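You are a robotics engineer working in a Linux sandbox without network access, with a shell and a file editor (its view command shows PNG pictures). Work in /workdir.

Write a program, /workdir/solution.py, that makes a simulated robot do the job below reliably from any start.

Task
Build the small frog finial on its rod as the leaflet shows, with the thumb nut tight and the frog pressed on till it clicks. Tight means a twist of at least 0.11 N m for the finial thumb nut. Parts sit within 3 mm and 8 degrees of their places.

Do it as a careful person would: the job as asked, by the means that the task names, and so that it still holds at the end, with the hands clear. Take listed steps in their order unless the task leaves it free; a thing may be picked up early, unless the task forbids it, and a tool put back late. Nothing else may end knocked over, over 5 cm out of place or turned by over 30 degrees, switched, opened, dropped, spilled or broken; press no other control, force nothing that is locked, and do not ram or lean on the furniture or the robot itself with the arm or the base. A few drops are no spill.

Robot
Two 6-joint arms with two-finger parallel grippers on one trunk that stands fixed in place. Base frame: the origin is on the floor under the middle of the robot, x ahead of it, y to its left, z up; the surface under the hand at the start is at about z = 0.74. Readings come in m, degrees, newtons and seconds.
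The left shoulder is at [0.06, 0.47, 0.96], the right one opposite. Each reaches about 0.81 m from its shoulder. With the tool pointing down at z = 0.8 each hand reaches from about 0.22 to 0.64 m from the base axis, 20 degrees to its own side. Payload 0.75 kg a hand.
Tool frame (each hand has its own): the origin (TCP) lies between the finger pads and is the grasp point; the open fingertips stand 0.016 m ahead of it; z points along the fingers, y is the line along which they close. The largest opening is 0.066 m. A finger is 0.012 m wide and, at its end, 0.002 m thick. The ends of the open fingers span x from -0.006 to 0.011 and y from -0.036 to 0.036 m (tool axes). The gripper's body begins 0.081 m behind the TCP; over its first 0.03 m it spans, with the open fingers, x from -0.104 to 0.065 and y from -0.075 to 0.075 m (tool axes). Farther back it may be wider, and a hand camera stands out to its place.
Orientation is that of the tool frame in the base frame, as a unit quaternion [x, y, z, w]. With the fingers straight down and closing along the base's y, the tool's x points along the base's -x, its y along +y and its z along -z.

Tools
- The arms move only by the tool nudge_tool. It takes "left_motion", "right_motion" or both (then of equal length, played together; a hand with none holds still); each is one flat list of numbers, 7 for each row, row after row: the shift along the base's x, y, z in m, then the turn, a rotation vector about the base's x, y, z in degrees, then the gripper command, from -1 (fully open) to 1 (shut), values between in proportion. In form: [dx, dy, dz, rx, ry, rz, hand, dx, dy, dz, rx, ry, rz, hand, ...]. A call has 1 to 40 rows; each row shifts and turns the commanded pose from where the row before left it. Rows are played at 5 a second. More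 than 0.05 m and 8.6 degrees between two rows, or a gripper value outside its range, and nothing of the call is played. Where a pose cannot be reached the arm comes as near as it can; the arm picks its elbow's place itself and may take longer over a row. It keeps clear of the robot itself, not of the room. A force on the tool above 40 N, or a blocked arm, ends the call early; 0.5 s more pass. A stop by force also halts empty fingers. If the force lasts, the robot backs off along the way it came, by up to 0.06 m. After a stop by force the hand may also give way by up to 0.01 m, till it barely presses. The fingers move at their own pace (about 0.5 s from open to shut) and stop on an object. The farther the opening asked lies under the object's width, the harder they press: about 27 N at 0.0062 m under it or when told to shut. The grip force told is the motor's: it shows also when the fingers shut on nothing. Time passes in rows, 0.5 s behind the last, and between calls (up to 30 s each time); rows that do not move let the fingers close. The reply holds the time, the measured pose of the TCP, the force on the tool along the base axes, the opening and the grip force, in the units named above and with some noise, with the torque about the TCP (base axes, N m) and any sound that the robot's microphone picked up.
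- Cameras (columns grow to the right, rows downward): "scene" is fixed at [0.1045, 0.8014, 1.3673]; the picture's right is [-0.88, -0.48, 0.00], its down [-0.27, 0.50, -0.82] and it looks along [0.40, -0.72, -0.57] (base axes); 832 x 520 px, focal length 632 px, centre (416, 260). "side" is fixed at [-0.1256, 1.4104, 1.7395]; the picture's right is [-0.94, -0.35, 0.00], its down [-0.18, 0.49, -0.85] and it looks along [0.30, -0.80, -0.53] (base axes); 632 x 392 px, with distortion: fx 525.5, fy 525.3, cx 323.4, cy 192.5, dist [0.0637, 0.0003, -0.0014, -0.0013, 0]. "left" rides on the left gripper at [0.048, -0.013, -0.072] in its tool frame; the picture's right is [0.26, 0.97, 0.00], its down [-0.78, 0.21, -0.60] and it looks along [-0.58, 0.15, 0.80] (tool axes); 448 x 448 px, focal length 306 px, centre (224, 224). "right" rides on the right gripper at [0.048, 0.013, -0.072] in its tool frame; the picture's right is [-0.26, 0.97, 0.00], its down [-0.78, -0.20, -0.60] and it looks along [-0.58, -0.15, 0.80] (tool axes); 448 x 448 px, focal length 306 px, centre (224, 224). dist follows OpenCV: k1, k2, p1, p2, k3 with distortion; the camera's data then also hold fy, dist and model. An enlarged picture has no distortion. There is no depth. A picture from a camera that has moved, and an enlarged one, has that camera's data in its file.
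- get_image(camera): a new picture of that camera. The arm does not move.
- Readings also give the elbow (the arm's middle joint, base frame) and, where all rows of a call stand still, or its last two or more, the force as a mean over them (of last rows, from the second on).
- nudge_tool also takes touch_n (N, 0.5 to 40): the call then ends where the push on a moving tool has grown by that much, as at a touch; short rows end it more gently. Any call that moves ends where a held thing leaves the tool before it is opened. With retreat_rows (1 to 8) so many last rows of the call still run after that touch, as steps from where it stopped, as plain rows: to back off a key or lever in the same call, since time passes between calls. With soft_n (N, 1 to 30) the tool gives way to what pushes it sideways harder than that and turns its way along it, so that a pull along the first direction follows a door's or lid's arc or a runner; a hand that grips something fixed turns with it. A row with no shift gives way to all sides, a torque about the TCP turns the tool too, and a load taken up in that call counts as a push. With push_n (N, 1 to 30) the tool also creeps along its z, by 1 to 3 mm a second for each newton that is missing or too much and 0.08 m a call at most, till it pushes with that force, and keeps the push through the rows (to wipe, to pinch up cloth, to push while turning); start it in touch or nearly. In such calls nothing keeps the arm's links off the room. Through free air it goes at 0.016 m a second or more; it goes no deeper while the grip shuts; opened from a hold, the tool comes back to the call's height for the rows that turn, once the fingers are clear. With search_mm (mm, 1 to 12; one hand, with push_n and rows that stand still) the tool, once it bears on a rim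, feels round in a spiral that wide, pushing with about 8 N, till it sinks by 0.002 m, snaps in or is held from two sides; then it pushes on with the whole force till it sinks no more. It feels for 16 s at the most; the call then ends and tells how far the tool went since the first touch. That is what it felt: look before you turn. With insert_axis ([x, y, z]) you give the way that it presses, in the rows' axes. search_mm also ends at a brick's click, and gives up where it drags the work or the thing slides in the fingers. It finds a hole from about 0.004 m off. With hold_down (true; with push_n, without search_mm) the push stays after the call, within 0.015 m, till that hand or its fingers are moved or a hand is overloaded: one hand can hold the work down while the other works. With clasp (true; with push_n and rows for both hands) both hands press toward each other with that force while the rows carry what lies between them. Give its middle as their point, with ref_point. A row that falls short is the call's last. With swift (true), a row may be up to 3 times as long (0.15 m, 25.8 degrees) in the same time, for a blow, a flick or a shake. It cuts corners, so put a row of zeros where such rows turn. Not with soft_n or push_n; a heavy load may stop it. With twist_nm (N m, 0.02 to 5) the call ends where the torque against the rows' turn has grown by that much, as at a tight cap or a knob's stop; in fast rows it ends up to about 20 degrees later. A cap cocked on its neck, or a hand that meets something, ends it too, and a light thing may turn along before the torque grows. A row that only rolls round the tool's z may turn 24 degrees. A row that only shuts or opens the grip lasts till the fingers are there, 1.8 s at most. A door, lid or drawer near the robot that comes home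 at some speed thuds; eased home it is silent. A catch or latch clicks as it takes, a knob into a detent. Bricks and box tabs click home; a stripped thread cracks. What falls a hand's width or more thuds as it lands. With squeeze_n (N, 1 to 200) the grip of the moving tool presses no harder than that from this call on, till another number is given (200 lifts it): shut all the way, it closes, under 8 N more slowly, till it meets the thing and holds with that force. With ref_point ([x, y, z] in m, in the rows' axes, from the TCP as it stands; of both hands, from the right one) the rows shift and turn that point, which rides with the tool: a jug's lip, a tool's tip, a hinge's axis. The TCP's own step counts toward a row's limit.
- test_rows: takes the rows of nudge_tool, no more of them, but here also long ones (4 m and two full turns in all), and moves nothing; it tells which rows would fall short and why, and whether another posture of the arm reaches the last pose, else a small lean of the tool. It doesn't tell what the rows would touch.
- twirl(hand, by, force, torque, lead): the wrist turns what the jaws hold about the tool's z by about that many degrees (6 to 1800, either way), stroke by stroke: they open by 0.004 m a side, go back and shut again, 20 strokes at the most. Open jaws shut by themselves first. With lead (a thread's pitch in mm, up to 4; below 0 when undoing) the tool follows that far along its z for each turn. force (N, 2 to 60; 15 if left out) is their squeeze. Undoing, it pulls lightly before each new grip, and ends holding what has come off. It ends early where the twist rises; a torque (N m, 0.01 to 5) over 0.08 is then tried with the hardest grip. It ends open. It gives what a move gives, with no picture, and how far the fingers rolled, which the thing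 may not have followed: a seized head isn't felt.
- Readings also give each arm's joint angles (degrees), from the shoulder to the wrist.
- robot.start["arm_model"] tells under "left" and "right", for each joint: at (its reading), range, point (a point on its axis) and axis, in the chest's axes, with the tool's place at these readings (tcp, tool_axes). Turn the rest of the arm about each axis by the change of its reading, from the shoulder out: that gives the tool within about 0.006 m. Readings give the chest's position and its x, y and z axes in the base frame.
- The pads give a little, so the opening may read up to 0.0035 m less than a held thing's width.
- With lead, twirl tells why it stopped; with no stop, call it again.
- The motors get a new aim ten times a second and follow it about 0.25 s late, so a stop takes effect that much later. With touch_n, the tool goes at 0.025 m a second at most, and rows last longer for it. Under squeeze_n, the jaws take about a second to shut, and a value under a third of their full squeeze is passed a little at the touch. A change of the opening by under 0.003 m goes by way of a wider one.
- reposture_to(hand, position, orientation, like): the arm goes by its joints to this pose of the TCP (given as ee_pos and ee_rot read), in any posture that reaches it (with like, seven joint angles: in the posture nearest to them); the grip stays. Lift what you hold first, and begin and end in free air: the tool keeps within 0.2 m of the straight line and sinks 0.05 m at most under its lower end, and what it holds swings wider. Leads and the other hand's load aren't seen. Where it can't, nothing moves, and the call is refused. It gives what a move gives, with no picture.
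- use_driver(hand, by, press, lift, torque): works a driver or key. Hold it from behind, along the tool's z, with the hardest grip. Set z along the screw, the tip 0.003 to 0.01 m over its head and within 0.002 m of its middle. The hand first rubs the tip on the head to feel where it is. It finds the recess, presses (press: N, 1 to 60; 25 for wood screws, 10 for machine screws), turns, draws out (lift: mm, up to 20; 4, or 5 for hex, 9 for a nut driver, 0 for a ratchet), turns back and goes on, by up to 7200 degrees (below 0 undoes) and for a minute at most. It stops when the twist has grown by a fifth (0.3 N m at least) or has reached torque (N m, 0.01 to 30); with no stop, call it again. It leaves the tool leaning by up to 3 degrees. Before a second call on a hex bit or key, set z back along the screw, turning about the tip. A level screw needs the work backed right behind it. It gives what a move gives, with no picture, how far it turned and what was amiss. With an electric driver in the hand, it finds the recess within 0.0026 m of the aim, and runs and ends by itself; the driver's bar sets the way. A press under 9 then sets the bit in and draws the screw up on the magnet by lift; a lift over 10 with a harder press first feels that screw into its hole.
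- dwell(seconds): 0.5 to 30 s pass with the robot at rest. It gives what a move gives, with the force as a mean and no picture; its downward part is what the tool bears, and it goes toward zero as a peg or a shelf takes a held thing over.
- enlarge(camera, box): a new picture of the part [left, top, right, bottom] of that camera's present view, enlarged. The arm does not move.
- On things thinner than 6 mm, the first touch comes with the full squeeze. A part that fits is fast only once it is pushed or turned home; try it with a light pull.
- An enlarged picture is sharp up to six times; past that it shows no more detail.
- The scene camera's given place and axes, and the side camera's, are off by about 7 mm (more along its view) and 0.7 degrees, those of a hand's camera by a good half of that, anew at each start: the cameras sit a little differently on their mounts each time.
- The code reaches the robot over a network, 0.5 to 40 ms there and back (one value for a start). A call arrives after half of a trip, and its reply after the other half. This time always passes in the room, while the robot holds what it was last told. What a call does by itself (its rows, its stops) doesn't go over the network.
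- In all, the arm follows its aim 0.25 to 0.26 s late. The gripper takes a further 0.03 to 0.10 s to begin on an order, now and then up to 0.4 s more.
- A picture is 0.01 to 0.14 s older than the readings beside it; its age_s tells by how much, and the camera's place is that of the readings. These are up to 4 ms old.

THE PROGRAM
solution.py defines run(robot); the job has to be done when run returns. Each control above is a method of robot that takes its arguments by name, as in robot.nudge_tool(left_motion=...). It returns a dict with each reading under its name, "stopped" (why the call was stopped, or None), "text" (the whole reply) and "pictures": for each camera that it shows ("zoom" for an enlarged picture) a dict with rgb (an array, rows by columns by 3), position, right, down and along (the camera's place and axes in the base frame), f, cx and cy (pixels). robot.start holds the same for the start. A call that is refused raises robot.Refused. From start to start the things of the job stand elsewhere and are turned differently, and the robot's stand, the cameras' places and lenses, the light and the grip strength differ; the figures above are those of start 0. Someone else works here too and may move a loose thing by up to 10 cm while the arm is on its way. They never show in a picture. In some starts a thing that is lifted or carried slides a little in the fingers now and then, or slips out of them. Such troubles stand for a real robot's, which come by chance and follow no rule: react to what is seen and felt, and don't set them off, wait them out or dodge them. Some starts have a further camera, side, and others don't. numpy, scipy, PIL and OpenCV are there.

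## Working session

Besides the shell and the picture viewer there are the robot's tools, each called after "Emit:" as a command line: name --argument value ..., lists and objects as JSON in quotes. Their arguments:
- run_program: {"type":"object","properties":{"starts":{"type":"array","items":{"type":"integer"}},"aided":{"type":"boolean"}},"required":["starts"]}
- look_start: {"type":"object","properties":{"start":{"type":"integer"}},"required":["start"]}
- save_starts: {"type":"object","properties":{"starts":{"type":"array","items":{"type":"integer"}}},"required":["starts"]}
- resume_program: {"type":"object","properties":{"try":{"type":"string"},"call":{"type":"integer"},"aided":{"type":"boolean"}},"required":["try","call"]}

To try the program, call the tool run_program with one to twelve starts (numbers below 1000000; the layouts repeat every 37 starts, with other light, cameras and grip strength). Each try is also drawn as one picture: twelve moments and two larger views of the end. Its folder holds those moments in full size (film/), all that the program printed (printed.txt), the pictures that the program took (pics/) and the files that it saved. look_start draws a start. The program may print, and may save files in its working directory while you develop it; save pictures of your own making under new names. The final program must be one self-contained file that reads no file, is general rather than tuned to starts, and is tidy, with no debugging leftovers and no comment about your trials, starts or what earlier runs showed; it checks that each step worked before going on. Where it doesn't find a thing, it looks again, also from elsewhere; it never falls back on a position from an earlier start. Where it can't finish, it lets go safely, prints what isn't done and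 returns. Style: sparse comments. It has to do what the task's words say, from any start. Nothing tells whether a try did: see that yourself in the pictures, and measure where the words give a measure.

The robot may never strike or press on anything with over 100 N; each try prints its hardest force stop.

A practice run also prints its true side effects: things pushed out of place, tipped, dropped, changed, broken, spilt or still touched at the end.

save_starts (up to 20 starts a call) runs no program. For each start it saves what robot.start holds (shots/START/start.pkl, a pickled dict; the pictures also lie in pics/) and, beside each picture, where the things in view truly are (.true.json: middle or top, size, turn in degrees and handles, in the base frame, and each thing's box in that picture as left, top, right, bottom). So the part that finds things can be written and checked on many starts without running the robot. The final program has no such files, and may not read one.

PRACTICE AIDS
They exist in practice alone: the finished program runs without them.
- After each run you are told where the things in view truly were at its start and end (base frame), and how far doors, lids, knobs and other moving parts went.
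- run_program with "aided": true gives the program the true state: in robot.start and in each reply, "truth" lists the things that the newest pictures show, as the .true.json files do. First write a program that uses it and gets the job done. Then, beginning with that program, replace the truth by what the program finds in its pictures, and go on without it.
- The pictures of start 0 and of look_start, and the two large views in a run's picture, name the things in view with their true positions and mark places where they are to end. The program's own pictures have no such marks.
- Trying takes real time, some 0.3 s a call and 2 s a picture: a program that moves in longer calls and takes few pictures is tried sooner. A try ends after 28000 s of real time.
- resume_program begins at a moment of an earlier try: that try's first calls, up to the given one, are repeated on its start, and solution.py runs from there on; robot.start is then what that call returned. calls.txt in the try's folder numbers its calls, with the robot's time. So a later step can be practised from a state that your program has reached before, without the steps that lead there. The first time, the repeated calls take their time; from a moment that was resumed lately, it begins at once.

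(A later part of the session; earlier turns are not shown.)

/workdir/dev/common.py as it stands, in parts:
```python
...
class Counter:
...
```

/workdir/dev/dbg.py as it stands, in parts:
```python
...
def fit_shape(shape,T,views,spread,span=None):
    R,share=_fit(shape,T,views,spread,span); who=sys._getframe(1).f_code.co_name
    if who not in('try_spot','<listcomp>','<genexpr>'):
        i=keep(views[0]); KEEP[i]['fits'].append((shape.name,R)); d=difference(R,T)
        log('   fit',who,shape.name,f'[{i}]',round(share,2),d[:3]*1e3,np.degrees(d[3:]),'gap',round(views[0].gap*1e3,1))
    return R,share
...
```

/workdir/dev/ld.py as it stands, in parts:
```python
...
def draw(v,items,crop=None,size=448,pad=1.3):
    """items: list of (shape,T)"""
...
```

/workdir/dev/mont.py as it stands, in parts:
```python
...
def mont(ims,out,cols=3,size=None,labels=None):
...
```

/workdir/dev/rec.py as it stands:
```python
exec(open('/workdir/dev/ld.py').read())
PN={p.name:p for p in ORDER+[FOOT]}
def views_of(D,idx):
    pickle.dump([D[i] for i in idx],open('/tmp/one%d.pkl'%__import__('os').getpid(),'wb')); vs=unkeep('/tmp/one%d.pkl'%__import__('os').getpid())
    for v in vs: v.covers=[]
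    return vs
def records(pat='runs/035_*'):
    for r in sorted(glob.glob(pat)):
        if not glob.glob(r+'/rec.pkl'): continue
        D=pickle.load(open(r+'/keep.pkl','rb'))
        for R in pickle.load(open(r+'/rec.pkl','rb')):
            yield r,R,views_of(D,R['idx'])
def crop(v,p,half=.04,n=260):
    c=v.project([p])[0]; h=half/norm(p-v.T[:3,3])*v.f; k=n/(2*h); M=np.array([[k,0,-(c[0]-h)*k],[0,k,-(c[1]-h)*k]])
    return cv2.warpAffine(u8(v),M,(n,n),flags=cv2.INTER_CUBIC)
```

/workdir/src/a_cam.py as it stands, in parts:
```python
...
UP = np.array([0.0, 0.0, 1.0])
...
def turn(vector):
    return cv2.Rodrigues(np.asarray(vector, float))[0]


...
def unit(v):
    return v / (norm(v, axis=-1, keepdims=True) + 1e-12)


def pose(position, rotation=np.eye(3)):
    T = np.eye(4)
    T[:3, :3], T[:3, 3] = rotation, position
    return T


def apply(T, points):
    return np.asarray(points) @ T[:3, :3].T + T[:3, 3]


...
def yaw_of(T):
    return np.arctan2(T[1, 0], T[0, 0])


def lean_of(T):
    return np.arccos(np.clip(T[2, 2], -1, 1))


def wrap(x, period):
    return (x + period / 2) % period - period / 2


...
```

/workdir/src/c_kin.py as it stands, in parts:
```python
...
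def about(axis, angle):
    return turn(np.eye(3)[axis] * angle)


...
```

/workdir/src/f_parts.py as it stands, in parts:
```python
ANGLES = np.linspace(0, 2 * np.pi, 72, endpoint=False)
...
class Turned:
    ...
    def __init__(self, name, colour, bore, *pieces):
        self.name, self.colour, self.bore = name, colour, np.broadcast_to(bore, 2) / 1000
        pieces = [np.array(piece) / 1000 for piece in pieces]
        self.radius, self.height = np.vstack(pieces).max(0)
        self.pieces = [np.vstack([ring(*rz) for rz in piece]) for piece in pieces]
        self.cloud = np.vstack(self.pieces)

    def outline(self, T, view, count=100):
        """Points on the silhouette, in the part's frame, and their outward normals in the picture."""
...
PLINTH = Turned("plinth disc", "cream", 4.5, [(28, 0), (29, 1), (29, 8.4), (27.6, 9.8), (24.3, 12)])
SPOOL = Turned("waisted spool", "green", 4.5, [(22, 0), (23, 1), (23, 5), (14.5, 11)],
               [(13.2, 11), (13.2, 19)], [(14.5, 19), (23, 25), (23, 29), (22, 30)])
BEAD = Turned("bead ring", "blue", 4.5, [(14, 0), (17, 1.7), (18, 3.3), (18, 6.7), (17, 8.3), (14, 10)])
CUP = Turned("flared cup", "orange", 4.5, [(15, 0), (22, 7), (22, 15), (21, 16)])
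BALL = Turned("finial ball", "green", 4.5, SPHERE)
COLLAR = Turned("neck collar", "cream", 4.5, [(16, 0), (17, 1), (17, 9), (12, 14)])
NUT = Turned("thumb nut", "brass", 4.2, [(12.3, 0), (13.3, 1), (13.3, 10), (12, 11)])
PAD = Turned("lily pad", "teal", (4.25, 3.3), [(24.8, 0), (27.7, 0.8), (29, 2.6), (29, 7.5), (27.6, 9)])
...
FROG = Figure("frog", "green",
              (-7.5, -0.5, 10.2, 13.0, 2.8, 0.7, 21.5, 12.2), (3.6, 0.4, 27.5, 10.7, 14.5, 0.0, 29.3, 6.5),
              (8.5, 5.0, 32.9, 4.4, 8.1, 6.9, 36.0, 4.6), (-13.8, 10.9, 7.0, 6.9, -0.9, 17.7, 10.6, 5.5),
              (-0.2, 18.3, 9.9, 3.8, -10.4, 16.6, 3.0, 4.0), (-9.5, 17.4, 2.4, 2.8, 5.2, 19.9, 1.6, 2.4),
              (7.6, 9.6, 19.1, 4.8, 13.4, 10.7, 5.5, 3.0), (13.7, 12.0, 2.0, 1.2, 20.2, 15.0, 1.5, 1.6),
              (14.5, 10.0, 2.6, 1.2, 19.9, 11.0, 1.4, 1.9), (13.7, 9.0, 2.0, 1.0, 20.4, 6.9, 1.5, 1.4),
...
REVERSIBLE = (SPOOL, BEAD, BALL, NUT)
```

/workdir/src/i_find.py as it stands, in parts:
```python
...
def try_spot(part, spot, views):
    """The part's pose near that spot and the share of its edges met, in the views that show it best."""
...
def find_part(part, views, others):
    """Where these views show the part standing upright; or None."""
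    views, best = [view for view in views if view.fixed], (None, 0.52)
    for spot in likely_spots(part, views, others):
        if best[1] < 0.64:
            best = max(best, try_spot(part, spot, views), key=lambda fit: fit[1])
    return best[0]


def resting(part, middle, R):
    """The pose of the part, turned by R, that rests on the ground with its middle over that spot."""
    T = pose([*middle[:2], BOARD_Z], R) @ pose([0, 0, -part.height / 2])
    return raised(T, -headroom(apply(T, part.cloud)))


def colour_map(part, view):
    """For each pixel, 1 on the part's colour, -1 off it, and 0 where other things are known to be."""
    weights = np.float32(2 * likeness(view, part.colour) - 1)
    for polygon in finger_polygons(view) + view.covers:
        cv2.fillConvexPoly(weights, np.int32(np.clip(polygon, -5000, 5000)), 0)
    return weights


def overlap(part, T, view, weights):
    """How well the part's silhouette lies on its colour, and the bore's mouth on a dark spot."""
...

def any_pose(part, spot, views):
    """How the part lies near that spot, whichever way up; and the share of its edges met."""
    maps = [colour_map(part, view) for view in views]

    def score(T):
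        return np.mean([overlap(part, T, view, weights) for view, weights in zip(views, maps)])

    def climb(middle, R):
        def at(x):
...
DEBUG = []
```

```bash
cd /workdir && sed -i 's/views, best = \[view for view in views if view.fixed\], (None, 0.52)/views, best = [view for view in views if view.fixed], (None, 0.5 if part is BASE else 0.6)/' src/i_find.py && cat > tmp/o6.py <<'E'
exec(open('dev/rec.py').read())
import time
rng=np.random.default_rng(int(sys.argv[1])); ims=[];lab=[]
for k,(r,R,vs) in enumerate(records(sys.argv[3] if len(sys.argv)>3 else 'runs/035_*')):
    if R['part']=='survey' or k%2!=int(sys.argv[2]): continue
    P=PN[R['part']]; t=time.time(); T,m=any_pose(P,R['centre']+np.r_[rng.normal(0,.006,2),0],vs)
    L=np.degrees(lean_of(T)); D=sorted(DEBUG,key=lambda d:-d[2]-d[3]); b=D[0]; sym=P in REVERSIBLE
    ax=lambda d: about(2,np.radians(d[1]))@about(1,np.radians(d[0]))[:,2]
    o=[d for d in D if (abs(ax(d)@ax(b)) if sym else ax(d)@ax(b))<.9]; t=time.time()-t
    Q={SPOOL:BALL,BALL:FROG,FROG:SPOOL,PLINTH:COLLAR,COLLAR:PLINTH,CUP:NUT,NUT:CUP,PAD:FROG,BEAD:PAD}[P]
    print(r[-7:],f"{P.name:13s} true {R['tilt']:3d} got {L:4.0f} err",(apply(T,[0,0,P.height/2])-R['centre'])*1e3,f'merit {m:.2f}',np.array(b[2:]),'other',round(sum(o[0][2:]),2) if o else '',f'{t:.0f}s as {Q.name} {any_pose(Q,R["centre"],vs)[1]:.2f}',flush=True)
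E
export OMP_NUM_THREADS=1; (timeout 560 python3 tmp/o6.py 1 0 > tmp/o6a.txt 2>&1 & timeout 560 python3 tmp/o6.py 1 1 > tmp/o6b.txt 2>&1; wait); cat tmp/o6a.txt tmp/o6b.txt | sort -k2,3
```

```text
start19 bead ring     true   0 got    0 err [1.09 0.32 0.  ] merit 1.59 [0.77 0.8 ] other  3s as lily pad -0.03
start10 finial ball   true   0 got    0 err [0.03 0.06 0.01] merit 1.95 [0.82 1.1 ] other 1.58 4s as frog 0.92
start10 finial ball   true  97 got   82 err [-0.8  -0.36  0.52] merit 1.79 [0.74 1.06] other 1.6 3s as frog 0.94
start12 finial ball   true   0 got    0 err [ 0.24 -0.07  0.01] merit 1.68 [0.65 1.  ] other 1.26 3s as frog 0.92
start12 finial ball   true  97 got   83 err [0.61 0.27 0.51] merit 1.57 [0.61 0.96] other 1.38 3s as frog 0.92
start19 finial ball   true   0 got    0 err [ 1.26 -0.09  0.01] merit 1.79 [0.71 1.05] other 1.43 3s as frog 0.94
start19 finial ball   true  83 got   85 err [-0.03 -0.41  0.64] merit 1.14 [0.58 0.56] other 1.1 4s as frog 0.67
start10 flared cup    true   0 got    0 err [0.71 0.75 0.  ] merit 1.64 [0.82 0.79] other 1.18 2s as thumb nut 1.19
start10 flared cup    true 180 got  179 err [ 0.45  0.04 -0.38] merit 1.27 [0.69 0.59] other 0.78 3s as thumb nut 1.06
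start12 flared cup    true   0 got    0 err [0.36 0.25 0.  ] merit 1.58 [0.88 0.68] other 1.12 3s as thumb nut 1.00
start12 flared cup    true 180 got  180 err [ 0.38  0.36 -0.33] merit 1.72 [0.75 0.95] other 1.18 3s as thumb nut 1.59
start19 flared cup    true   0 got    0 err [-1.64 -1.52  0.  ] merit 1.53 [0.87 0.64] other 0.94 2s as thumb nut 0.99
start19 flared cup    true 180 got  180 err [-3.6  -0.62 -0.07] merit 1.21 [0.72 0.46] other 0.68 2s as thumb nut 0.82
start10 frog          true  82 got   92 err [ 1.53 -1.97  1.6 ] merit 0.78 [0.39 0.39] other 0.64 9s as waisted spool 0.51
start12 frog          true 128 got  128 err [ 0.3   0.77 -0.81] merit 1.19 [0.71 0.49] other 0.55 8s as waisted spool 0.56
start19 frog          true 128 got  128 err [ 4.05 -5.06 -1.17] merit 0.65 [0.25 0.39] other 0.63 8s as waisted spool 0.58
start10 lily pad      true   0 got    0 err [ 0.05 -0.01  0.5 ] merit 1.69 [0.76 0.89] other 1.45 3s as frog 0.96
start12 lily pad      true   0 got    0 err [0.24 0.3  0.5 ] merit 1.67 [0.83 0.82] other 1.48 2s as frog -0.48
start19 lily pad      true   0 got    0 err [1.03 1.04 0.5 ] merit 1.66 [0.77 0.86] other 1.44 2s as frog -0.50
start19 lily pad      true 180 got  180 err [1.08 0.77 0.69] merit 1.62 [0.72 0.87] other 1.58 3s as frog -0.51
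start10 neck collar   true   0 got    0 err [0.69 0.01 0.  ] merit 1.14 [0.78 0.33] other 0.76 2s as plinth disc 0.06
start12 neck collar   true   0 got    0 err [0.28 0.17 0.  ] merit 1.47 [0.84 0.6 ] other 0.99 2s as plinth disc 0.18
start19 neck collar   true   0 got    0 err [-1.79 -1.12  0.  ] merit 1.35 [0.81 0.5 ] other 0.96 2s as plinth disc 0.05
_start5 plinth disc   true   0 got    0 err [-2.38  1.62  0.  ] merit 1.77 [0.83 0.91] other 1.58 2s as neck collar 1.44
start10 plinth disc   true   0 got    0 err [ 1.01 -0.02  0.  ] merit 1.70 [0.85 0.82] other 1.48 3s as neck collar 1.41
start12 plinth disc   true   0 got    0 err [0.2  0.26 0.  ] merit 1.82 [0.88 0.91] other 1.47 3s as neck collar 1.45
start19 plinth disc   true   0 got    0 err [-1.67  0.97  0.  ] merit 1.74 [0.87 0.84] other 1.52 2s as neck collar 1.39
start10 thumb nut     true  90 got   90 err [-0.1  -0.29 -0.5 ] merit 1.63 [0.79 0.83] other 0.48 2s as flared cup 0.25
start12 thumb nut     true  31 got   30 err [-0.12 -0.04 -0.46] merit 1.86 [0.75 1.11] other 1.31 4s as flared cup 0.29
start19 thumb nut     true  31 got   30 err [-0.43  1.61 -0.17] merit 1.54 [0.71 0.83] other 1.02 2s as flared cup 0.14
start10 waisted spool true  90 got   90 err [-0.4  -0.4  -0.05] merit 1.86 [0.74 1.12] other 1.12 3s as finial ball 0.64
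start12 waisted spool true  90 got   90 err [-0.2  -0.8  -0.21] merit 1.73 [0.65 1.08] other 1.01 3s as finial ball 0.54
start19 waisted spool true  90 got   90 err [ 2.87 -0.   -0.16] merit 1.79 [0.72 1.08] other 1.11 3s as finial ball 0.60
```

```bash
cd /workdir && cat > tmp/p6.py <<'E'
exec(open('dev/rec.py').read())
from scipy.spatial import ConvexHull
# dense hull, COM
g=np.mgrid[-30:30:1.,-30:30:1.,0.5:42:1.].reshape(3,-1).T/1e3
ins=np.zeros(len(g),bool)
for c,r in zip(FROG.centres,FROG.radii): ins|=norm(g-c,axis=1)<r
com=g[ins].mean(0); print('com',com*1e3)
sp=unit(np.random.default_rng(0).normal(size=(400,3))); pts=np.maximum((FROG.centres[:,None]+FROG.radii[:,None,None]*sp).reshape(-1,3),[-1,-1,0]); pts=pts[ConvexHull(pts).vertices]; pts=np.vstack([pts,pts*[1,-1,1]])
def h(d): return np.max((pts-com)@unit(d))
import collections
res=collections.Counter()
for d in unit(np.random.default_rng(1).normal(size=(300,3))):
    for s in np.r_[[.03]*150,[.004]*100]:
        p=pts[np.argmax((pts-com)@d)]-com; g_=p-(p@d)*d; d=unit(d-s*unit(g_))
    up=-d; lean=np.degrees(np.arccos(up[2])); spin=np.degrees(np.arctan2(up[1],-up[0]))
    res[(round(lean/4)*4,round(abs(spin)/6)*6 if lean>5 else 0,round(h(d)*1e3))]+=1
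print(res.most_common())
ims=[]
for r,R,vs in records():
    if R['part']=='frog':
        T,m=any_pose(FROG,R['centre'],vs); up=T[2,:3]; print(r,R['tilt'],np.degrees(lean_of(T)),np.degrees(np.arctan2(up[1],-up[0])),m)
        ims+=[draw(v,[(FROG,T)],size=400) for v in vs]
mont(ims,'tmp/a.png',3,400)
E
python3 tmp/p6.py
```

```text
com [-1.47  0.   15.63]
[((128, 156, 14), 86), ((0, 0, 16), 85), ((104, 66, 20), 57), ((128, 180, 14), 25), ((92, 0, 23), 19), ((128, 174, 14), 8), ((144, 0, 27), 6), ((128, 162, 14), 6), ((128, 144, 15), 3), ((128, 150, 15), 2), ((128, 150, 14), 2), ((124, 126, 16), 1)]
runs/035_start10 82 89.3442468015161 -1.4314656601216282 0.7823651844919381
runs/035_start12 128 127.96294099763487 -156.13554216253752 1.1950430834745813
runs/035_start19 128 128.44560969176962 -155.31253393837017 1.247738415563695
```

View /workdir/tmp/a.png

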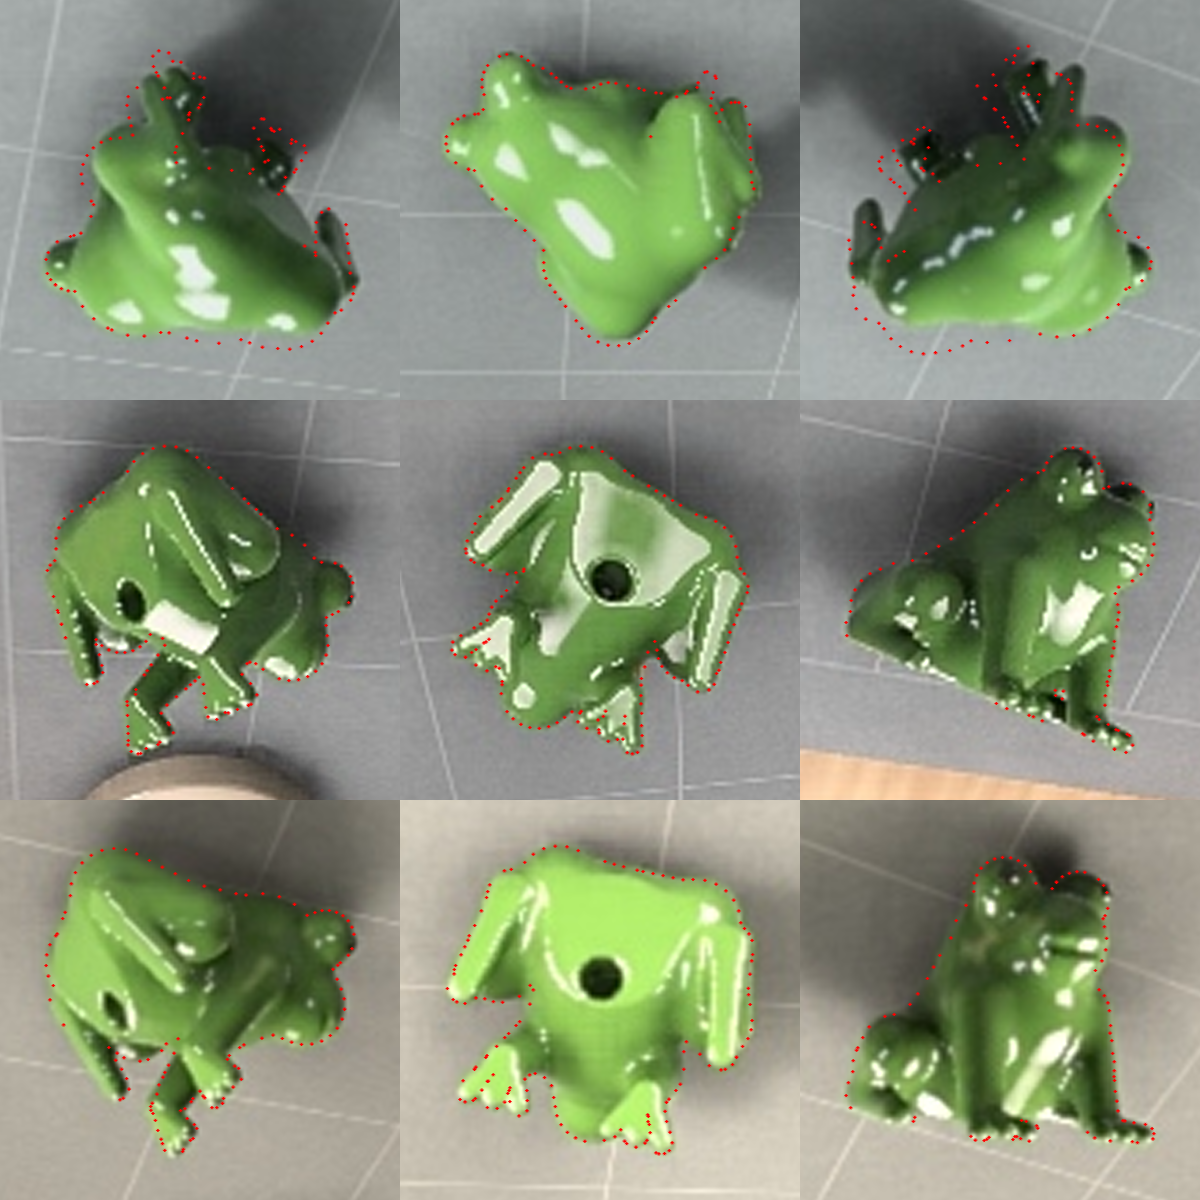

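```bash
cd /workdir && python3 - <<'E'
f='src/i_find.py'
s=open(f).read(); i=s.index('def any_pose')
s=s[:i]+'''def ways_to_lie(part):
    if part is FROG:
        ways = [(82, 0), (144, 0), (104, 66), (104, -66), (128, 156), (128, -156), (128, 180)]
    else:
        ways = [(lean, 0) for lean in (20, 40, 65, 90, 115, 140, 160)]
    return [np.eye(3), about(1, np.pi)] + [about(2, yaw) @ about(1, lean) @ about(2, spin)
                                           for lean, spin in np.radians(ways) for yaw in ANGLES[::3]]


def any_pose(part, spot, views):
    """How the part lies near that spot, whichever way up; or None."""
    maps = [colour_map(part, view) for view in views]

    def score(T):
        return np.mean([overlap(part, T, view, weights) for view, weights in zip(views, maps)])

    def climb(middle, R):
        def at(x):
            return resting(part, middle[:2] + 0.005 * x[:2], turn(0.2 * x[2:]) @ R)

        start = {"initial_simplex": np.eye(6, 5) - 0.2, "maxfev": 110}
        return at(minimize(lambda x: -score(at(x)), np.zeros(5), method="Nelder-Mead", options=start).x)

    for count in (3, 8):
        turns = sorted(ways_to_lie(part), key=lambda R: -score(resting(part, spot, R)))[:count]
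        poses = [climb(spot, R) for R in turns]
        spot = apply(max(poses, key=score), [0, 0, part.height / 2])
    poses += [resting(part, spot, R) for R in turns]
    fits = [fit_shape(part, T, views, [0.003, 0.003, 0.001, 0.1, 0.1, 0.1], [0.003, 0.003, 0.002]) for T in poses]
    flat = [try_spot(part, resting(part, spot, np.eye(3))[:3, 3], views)[0], resting(part, spot, about(1, np.pi))]
    fits += [fit_shape(part, T, views, [0.003, 0.003, 0, 0, 0, 0.1], [0.004, 0.004, 0]) for T in flat]
    T, share = max(fits, key=lambda fit: fit[1] + score(fit[0]) + 0.03 * (abs(fit[0][2, 2]) > 0.9999))
    DEBUG[:] = [(np.degrees(lean_of(T)), np.degrees(np.arctan2(T[1, 2], T[0, 2])), share, score(T)) for T, share in fits]
    if share < 0.4 or score(T) < 0.2:
        return None
    if part in REVERSIBLE and T[2, 2] < 0:
        T = T @ pose(part.height * UP, about(1, np.pi))
    return T if lean_of(T) > 0.12 else resting(part, apply(T, [0, 0, part.height / 2]), about(2, yaw_of(T)))


DEBUG = []
'''
open(f,'w').write(s)
E
cat > tmp/o6.py <<'E'
exec(open('dev/rec.py').read())
import time
rng=np.random.default_rng(int(sys.argv[1])); ims=[];lab=[]
top=lambda: sorted(DEBUG,key=lambda d:-d[2]-d[3])
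for k,(r,R,vs) in enumerate(records(sys.argv[3] if len(sys.argv)>3 else 'runs/035_*')):
  if R['part']=='survey' or k%2!=int(sys.argv[2]): continue
  P=PN[R['part']]
  for rep in range(3 if P is FROG else 1):
    t=time.time(); T=any_pose(P,R['centre']+np.r_[rng.normal(0,.006,2),0],vs)
    if T is None: T=np.eye(4)
    L=np.degrees(lean_of(T)); D=top(); b=D[0]; sym=P in REVERSIBLE
    ax=lambda d: about(2,np.radians(d[1]))@about(1,np.radians(d[0]))[:,2]
    o=[d for d in D if (abs(ax(d)@ax(b)) if sym else ax(d)@ax(b))<.9]; t=time.time()-t
    Q={SPOOL:BALL,BALL:FROG,FROG:SPOOL,PLINTH:COLLAR,COLLAR:PLINTH,CUP:NUT,NUT:CUP,PAD:FROG,BEAD:PAD}[P]; any_pose(Q,R["centre"],vs)
    print(r[-7:],f"{P.name:13s} true {R['tilt']:3d} got {L:4.0f} err",(apply(T,[0,0,P.height/2])-R['centre'])*1e3,np.array(b[2:]),'other',np.array(o[0][2:]) if o else '',f'{t:.0f}s as {Q.name}',np.array(top()[0][2:]),flush=True)
E
export OMP_NUM_THREADS=1; (timeout 560 python3 tmp/o6.py 1 0 > tmp/o6a.txt 2>&1 & timeout 560 python3 tmp/o6.py 1 1 > tmp/o6b.txt 2>&1; wait); cat tmp/o6a.txt tmp/o6b.txt | sort -k2,3
```

```text
start19 bead ring     true   0 got    0 err [1.09 0.32 0.  ] [0.77 0.8 ] other  3s as lily pad [ 0.07 -0.27]
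start10 finial ball   true   0 got    0 err [0.03 0.06 0.01] [0.82 1.1 ] other [0.67 0.91] 4s as frog [0.22 0.67]
start10 finial ball   true  97 got   82 err [-0.8  -0.36  0.51] [0.73 1.06] other [0.65 0.95] 3s as frog [0.21 0.72]
start12 finial ball   true   0 got    0 err [ 0.24 -0.07  0.01] [0.66 1.  ] other [0.51 0.83] 4s as frog [0.2  0.71]
start12 finial ball   true  97 got   84 err [ 0.95  0.17 -0.01] [0.63 0.97] other [0.53 0.85] 3s as frog [0.19 0.72]
start19 finial ball   true   0 got    0 err [ 1.26 -0.09  0.01] [0.71 1.05] other [0.56 0.86] 3s as frog [0.23 0.7 ]
start19 finial ball   true  83 got   19 err [-0.02 -0.41  0.75] [0.59 0.51] other [0.57 0.53] 3s as frog [0.22 0.45]
start10 flared cup    true   0 got    0 err [0.72 0.75 0.  ] [0.83 0.79] other [0.4  0.66] 3s as thumb nut [0.22 1.  ]
start10 flared cup    true 180 got  179 err [ 0.46  0.03 -0.41] [0.68 0.59] other [0.39 0.41] 3s as thumb nut [0.32 0.61]
start12 flared cup    true   0 got    0 err [0.37 0.24 0.  ] [0.88 0.68] other [0.41 0.58] 3s as thumb nut [0.27 0.75]
start12 flared cup    true 180 got  180 err [ 0.38  0.36 -0.34] [0.75 0.95] other [0.4  0.82] 3s as thumb nut [0.3  1.29]
start19 flared cup    true   0 got    0 err [-1.65 -1.52  0.  ] [0.87 0.64] other [0.38 0.5 ] 2s as thumb nut [0.34 0.7 ]
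start19 flared cup    true 180 got  179 err [-3.6  -0.61 -0.09] [0.72 0.46] other [0.44 0.4 ] 2s as thumb nut [0.2  0.62]
start10 frog          true  82 got    0 err [  -0.52  201.   -747.7 ] [0.26 0.32] other [0.24 0.14] 9s as waisted spool [0.23 0.25]
start10 frog          true  82 got   83 err [ 0.92 -0.75  0.71] [0.61 0.46] other [0.32 0.3 ] 8s as waisted spool [0.23 0.25]
start10 frog          true  82 got   84 err [ 0.93 -0.7   0.62] [0.59 0.45] other [0.33 0.3 ] 9s as waisted spool [0.23 0.25]
start12 frog          true 128 got  128 err [ 0.3   0.76 -0.8 ] [0.71 0.49] other [0.31 0.23] 10s as waisted spool [0.31 0.24]
start12 frog          true 128 got  128 err [ 0.3   0.76 -0.8 ] [0.71 0.49] other [0.32 0.18] 10s as waisted spool [0.31 0.24]
start12 frog          true 128 got  128 err [ 0.3   0.76 -0.81] [0.7  0.49] other [0.35 0.19] 9s as waisted spool [0.31 0.24]
start19 frog          true 128 got    0 err [  40.72  232.23 -741.7 ] [0.29 0.4 ] other [0.28 0.35] 9s as waisted spool [0.22 0.36]
start19 frog          true 128 got  128 err [-2.69  1.2  -0.84] [0.65 0.59] other [0.28 0.43] 9s as waisted spool [0.22 0.36]
start19 frog          true 128 got  128 err [-2.69  1.21 -0.83] [0.65 0.59] other [0.27 0.3 ] 7s as waisted spool [0.22 0.36]
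start10 lily pad      true   0 got    0 err [ 0.05 -0.01  0.5 ] [0.76 0.89] other [0.57 0.89] 3s as frog [ 0.12 -0.62]
start12 lily pad      true   0 got    0 err [0.24 0.3  0.5 ] [0.83 0.82] other [0.67 0.81] 3s as frog [0.25 0.28]
start19 lily pad      true   0 got    0 err [1.03 1.04 0.5 ] [0.77 0.86] other [0.58 0.85] 2s as frog [ 0.12 -0.63]
start19 lily pad      true 180 got    0 err [1.08 0.79 0.5 ] [0.71 0.88] other [0.72 0.87] 2s as frog [ 0.15 -0.64]
start10 neck collar   true   0 got    0 err [0.69 0.01 0.  ] [0.78 0.33] other [0.39 0.36] 2s as plinth disc [ 0.17 -0.13]
start12 neck collar   true   0 got    0 err [0.29 0.17 0.  ] [0.84 0.6 ] other [0.64 0.57] 2s as plinth disc [0.18 0.01]
start19 neck collar   true   0 got    0 err [-1.8  -1.11  0.  ] [0.81 0.5 ] other [0.64 0.46] 2s as plinth disc [ 0.16 -0.12]
_start5 plinth disc   true   0 got    0 err [-2.37  1.62  0.  ] [0.83 0.91] other [0.66 0.92] 3s as neck collar [0.23 1.21]
start10 plinth disc   true   0 got    0 err [ 1.01 -0.03  0.  ] [0.85 0.82] other [0.65 0.83] 3s as neck collar [0.25 1.16]
start12 plinth disc   true   0 got    0 err [0.2  0.26 0.  ] [0.88 0.91] other [0.68 0.92] 2s as neck collar [0.26 1.19]
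start19 plinth disc   true   0 got    0 err [-1.68  0.97  0.  ] [0.85 0.84] other [0.68 0.85] 2s as neck collar [0.24 1.15]
start10 thumb nut     true  90 got   90 err [-0.11 -0.28 -0.51] [0.79 0.84] other [0.4  0.76] 3s as flared cup [ 0.26 -0.03]
start12 thumb nut     true  31 got   30 err [-0.13 -0.05 -0.45] [0.75 1.11] other [0.39 0.92] 2s as flared cup [ 0.29 -0.01]
start19 thumb nut     true  31 got   30 err [-0.44  1.62 -0.17] [0.71 0.83] other [0.36 0.66] 3s as flared cup [ 0.23 -0.08]
start10 waisted spool true  90 got   90 err [-0.4  -0.41 -0.07] [0.74 1.12] other [0.28 0.84] 4s as finial ball [0.22 0.41]
start12 waisted spool true  90 got   90 err [-0.21 -0.82 -0.23] [0.65 1.08] other [0.34 0.79] 3s as finial ball [0.21 0.33]
start19 waisted spool true  90 got   90 err [ 2.85  0.   -0.16] [0.72 1.08] other [0.27 0.8 ] 4s as finial ball [0.21 0.41]
```

```bash
cd /workdir && python3 - <<'E'
def sub(path,a,b,n=1):
    s=open(path).read(); assert s.count(a)>=1,(path,a); assert n==0 or s.count(a)==n,(path,a,s.count(a)); open(path,'w').write(s.replace(a,b))
f='src/f_parts.py'
sub(f,'''        self.cloud = np.vstack(self.pieces)

    def outline''','''        self.cloud, self.middle = np.vstack(self.pieces), self.height / 2 * UP

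    def outline''')
sub(f,'''        self.cloud = np.vstack(self.pieces)
        self.radius,''','''        self.cloud, self.middle = np.vstack(self.pieces), np.average(self.centres, 0, self.radii ** 2)
        self.radius,''')
sub('src/h_room.py','apply(T, [0, 0, part.height / 2])','apply(T, part.middle)')
f='src/i_find.py'
sub(f,'pose([0, 0, -part.height / 2])','pose(-part.middle)')
s=open(f).read(); i=s.index('    for count in (3, 8):')
s=s[:i]+'''    for count in (4, 12):
        turns = sorted(ways_to_lie(part), key=lambda R: -score(resting(part, spot, R)))[:count]
        poses = [climb(spot, R) for R in turns]
        spot = apply(max(poses, key=score), part.middle)
    poses += [resting(part, spot, R) for R in turns]
    fits = [fit_shape(part, T, views, [0.003, 0.003, 0.001, 0.1, 0.1, 0.1], [0.003, 0.003, 0.002]) for T in poses]
    fits = [fit for fit in fits if 0.12 < lean_of(fit[0]) < np.pi - 0.12]
    flat = [try_spot(part, resting(part, spot, np.eye(3))[:3, 3], views)[0], resting(part, spot, about(1, np.pi))]
    fits += [fit_shape(part, T, views, [0.003, 0.003, 0, 0, 0, 0.1], [0.004, 0.004, 0]) for T in flat]
    T, share = max(fits, key=lambda fit: fit[1] + score(fit[0]) + 0.06 * upright(fit[0]))
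    DEBUG[:] = [(np.degrees(lean_of(T)), np.degrees(np.arctan2(T[1, 2], T[0, 2])), share, score(T)) for T, share in fits]
    if share < 0.42 or score(T) < 0.15:
        return None
    return T @ pose(part.height * UP, about(1, np.pi)) if part in REVERSIBLE and T[2, 2] < 0 else T


DEBUG = []
'''
s=s.replace('apply(T, [0, 0, part.height / 2])','apply(T, part.middle)')
open(f,'w').write(s)
sub('src/a_cam.py','''def wrap(''','''def upright(T):
    return lean_of(T) < 0.1


def wrap(''')
E
python3 -c "
exec(open('dev/ld.py').read()); print(FROG.middle*1e3)"
sed -i 's/range(3 if P is FROG else 1)/range(6 if P is FROG else 1)/; s/; any_pose(Q,R\["centre"\],vs)//' tmp/o6.py
export OMP_NUM_THREADS=1; (timeout 560 python3 tmp/o6.py 1 0 > tmp/o6a.txt 2>&1 & timeout 560 python3 tmp/o6.py 1 1 > tmp/o6b.txt 2>&1; wait); cat tmp/o6a.txt tmp/o6b.txt | sort -k2,3 | sed 's/ as .*//'
```

```text
[-0.56 -0.   16.22]
start19 bead ring     true   0 got    0 err [ 1.09  0.32 -0.  ] [0.76 0.81] other  4s
start10 finial ball   true   0 got    0 err [0.05 0.07 0.01] [0.82 1.1 ] other [0.67 0.91] 4s
start10 finial ball   true  97 got   82 err [-0.8  -0.36  0.51] [0.73 1.06] other [0.69 0.92] 4s
start12 finial ball   true   0 got    0 err [ 0.23 -0.09  0.01] [0.64 1.  ] other [0.51 0.83] 4s
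start12 finial ball   true  97 got   84 err [ 0.95  0.16 -0.02] [0.63 0.97] other [0.53 0.85] 4s
start19 finial ball   true   0 got    0 err [ 1.26 -0.09  0.01] [0.71 1.05] other [0.56 0.86] 6s
start19 finial ball   true  83 got   18 err [-0.03 -0.41  0.73] [0.6  0.51] other [0.58 0.53] 5s
start10 flared cup    true   0 got    0 err [ 0.63  0.69 -0.  ] [0.81 0.79] other [0.4  0.66] 3s
start10 flared cup    true 180 got  180 err [ 0.31  0.18 -0.  ] [0.66 0.58] other [0.36 0.41] 4s
start12 flared cup    true   0 got    0 err [ 0.35  0.23 -0.  ] [0.87 0.67] other [0.4  0.55] 3s
start12 flared cup    true 180 got  180 err [ 0.31  0.4  -0.  ] [0.7  0.94] other [0.34 0.86] 3s
start19 flared cup    true   0 got    0 err [-1.69 -1.52  0.  ] [0.86 0.64] other [0.37 0.49] 5s
start19 flared cup    true 180 got  180 err [-3.62 -0.63 -0.  ] [0.71 0.46] other [0.44 0.4 ] 4s
start10 frog          true  82 got   83 err [ 0.9  -0.72  0.67] [0.61 0.45] other [0.26 0.32] 10s
start10 frog          true  82 got   83 err [ 0.91 -0.72  0.67] [0.6  0.45] other [0.33 0.29] 12s
start10 frog          true  82 got   83 err [ 0.91 -0.72  0.67] [0.61 0.45] other [0.3 0.3] 11s
start10 frog          true  82 got   83 err [ 0.92 -0.76  0.71] [0.61 0.45] other [0.31 0.29] 10s
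start10 frog          true  82 got   83 err [ 0.92 -0.76  0.71] [0.62 0.45] other [0.31 0.3 ] 10s
start10 frog          true  82 got   84 err [ 0.92 -0.7   0.61] [0.58 0.45] other [0.26 0.31] 11s
start12 frog          true 128 got  128 err [ 0.29  0.76 -0.79] [0.71 0.48] other [0.34 0.31] 12s
start12 frog          true 128 got  128 err [ 0.29  0.76 -0.8 ] [0.71 0.48] other [0.36 0.32] 13s
start12 frog          true 128 got  128 err [ 0.3   0.76 -0.79] [0.7  0.48] other [0.37 0.29] 12s
start12 frog          true 128 got  128 err [ 0.3   0.76 -0.79] [0.71 0.48] other [0.37 0.27] 11s
start12 frog          true 128 got  128 err [ 0.3   0.76 -0.8 ] [0.71 0.48] other [0.36 0.3 ] 11s
start12 frog          true 128 got  128 err [ 0.3   0.77 -0.81] [0.7  0.48] other [0.33 0.31] 11s
start19 frog          true 128 got  128 err [-2.69  1.19 -0.84] [0.66 0.58] other [0.24 0.38] 11s
start19 frog          true 128 got  128 err [-2.69  1.19 -0.84] [0.66 0.58] other [0.28 0.4 ] 10s
start19 frog          true 128 got  128 err [-2.69  1.2  -0.85] [0.66 0.58] other [0.25 0.39] 10s
start19 frog          true 128 got  128 err [-2.69  1.2  -0.85] [0.66 0.58] other [0.29 0.35] 10s
start19 frog          true 128 got  128 err [-2.69  1.2  -0.85] [0.66 0.58] other [0.29 0.35] 11s
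start19 frog          true 128 got  128 err [-2.69  1.21 -0.84] [0.65 0.58] other [0.29 0.39] 10s
start10 lily pad      true   0 got    0 err [ 0.05 -0.01  0.5 ] [0.76 0.89] other [0.46 0.89] 5s
start12 lily pad      true   0 got    0 err [0.28 0.27 0.5 ] [0.82 0.82] other [0.52 0.81] 4s
start19 lily pad      true   0 got    0 err [1.03 1.04 0.5 ] [0.77 0.86] other [0.45 0.86] 3s
start19 lily pad      true 180 got  180 err [1.16 0.74 0.5 ] [0.7  0.87] other [0.51 0.86] 4s
start10 neck collar   true   0 got    0 err [0.69 0.01 0.  ] [0.78 0.33] other [0.39 0.37] 3s
start12 neck collar   true   0 got    0 err [ 0.29  0.17 -0.  ] [0.83 0.6 ] other [0.46 0.62] 4s
start19 neck collar   true   0 got    0 err [-1.79 -1.12  0.  ] [0.81 0.5 ] other [0.5 0.5] 3s
_start5 plinth disc   true   0 got    0 err [-2.36  1.61 -0.  ] [0.82 0.91] other [0.35 0.9 ] 5s
start10 plinth disc   true   0 got    0 err [ 1.   -0.02  0.  ] [0.83 0.82] other [0.41 0.82] 4s
start12 plinth disc   true   0 got    0 err [0.21 0.26 0.  ] [0.88 0.91] other [0.43 0.9 ] 5s
start19 plinth disc   true   0 got    0 err [-1.68  0.97 -0.  ] [0.85 0.84] other [0.41 0.82] 3s
start10 thumb nut     true  90 got   90 err [-0.11 -0.28 -0.51] [0.79 0.84] other [0.43 0.76] 4s
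start12 thumb nut     true  31 got   30 err [-0.13 -0.05 -0.44] [0.75 1.11] other [0.39 0.92] 4s
start19 thumb nut     true  31 got   30 err [-0.44  1.62 -0.17] [0.71 0.83] other [0.36 0.66] 3s
start10 waisted spool true  90 got   90 err [-0.4  -0.41 -0.07] [0.74 1.12] other [0.29 0.84] 5s
start12 waisted spool true  90 got   90 err [-0.21 -0.82 -0.23] [0.65 1.08] other [0.34 0.79] 6s
start19 waisted spool true  90 got   90 err [ 2.86  0.01 -0.17] [0.72 1.08] other [0.31 0.8 ] 5s
```

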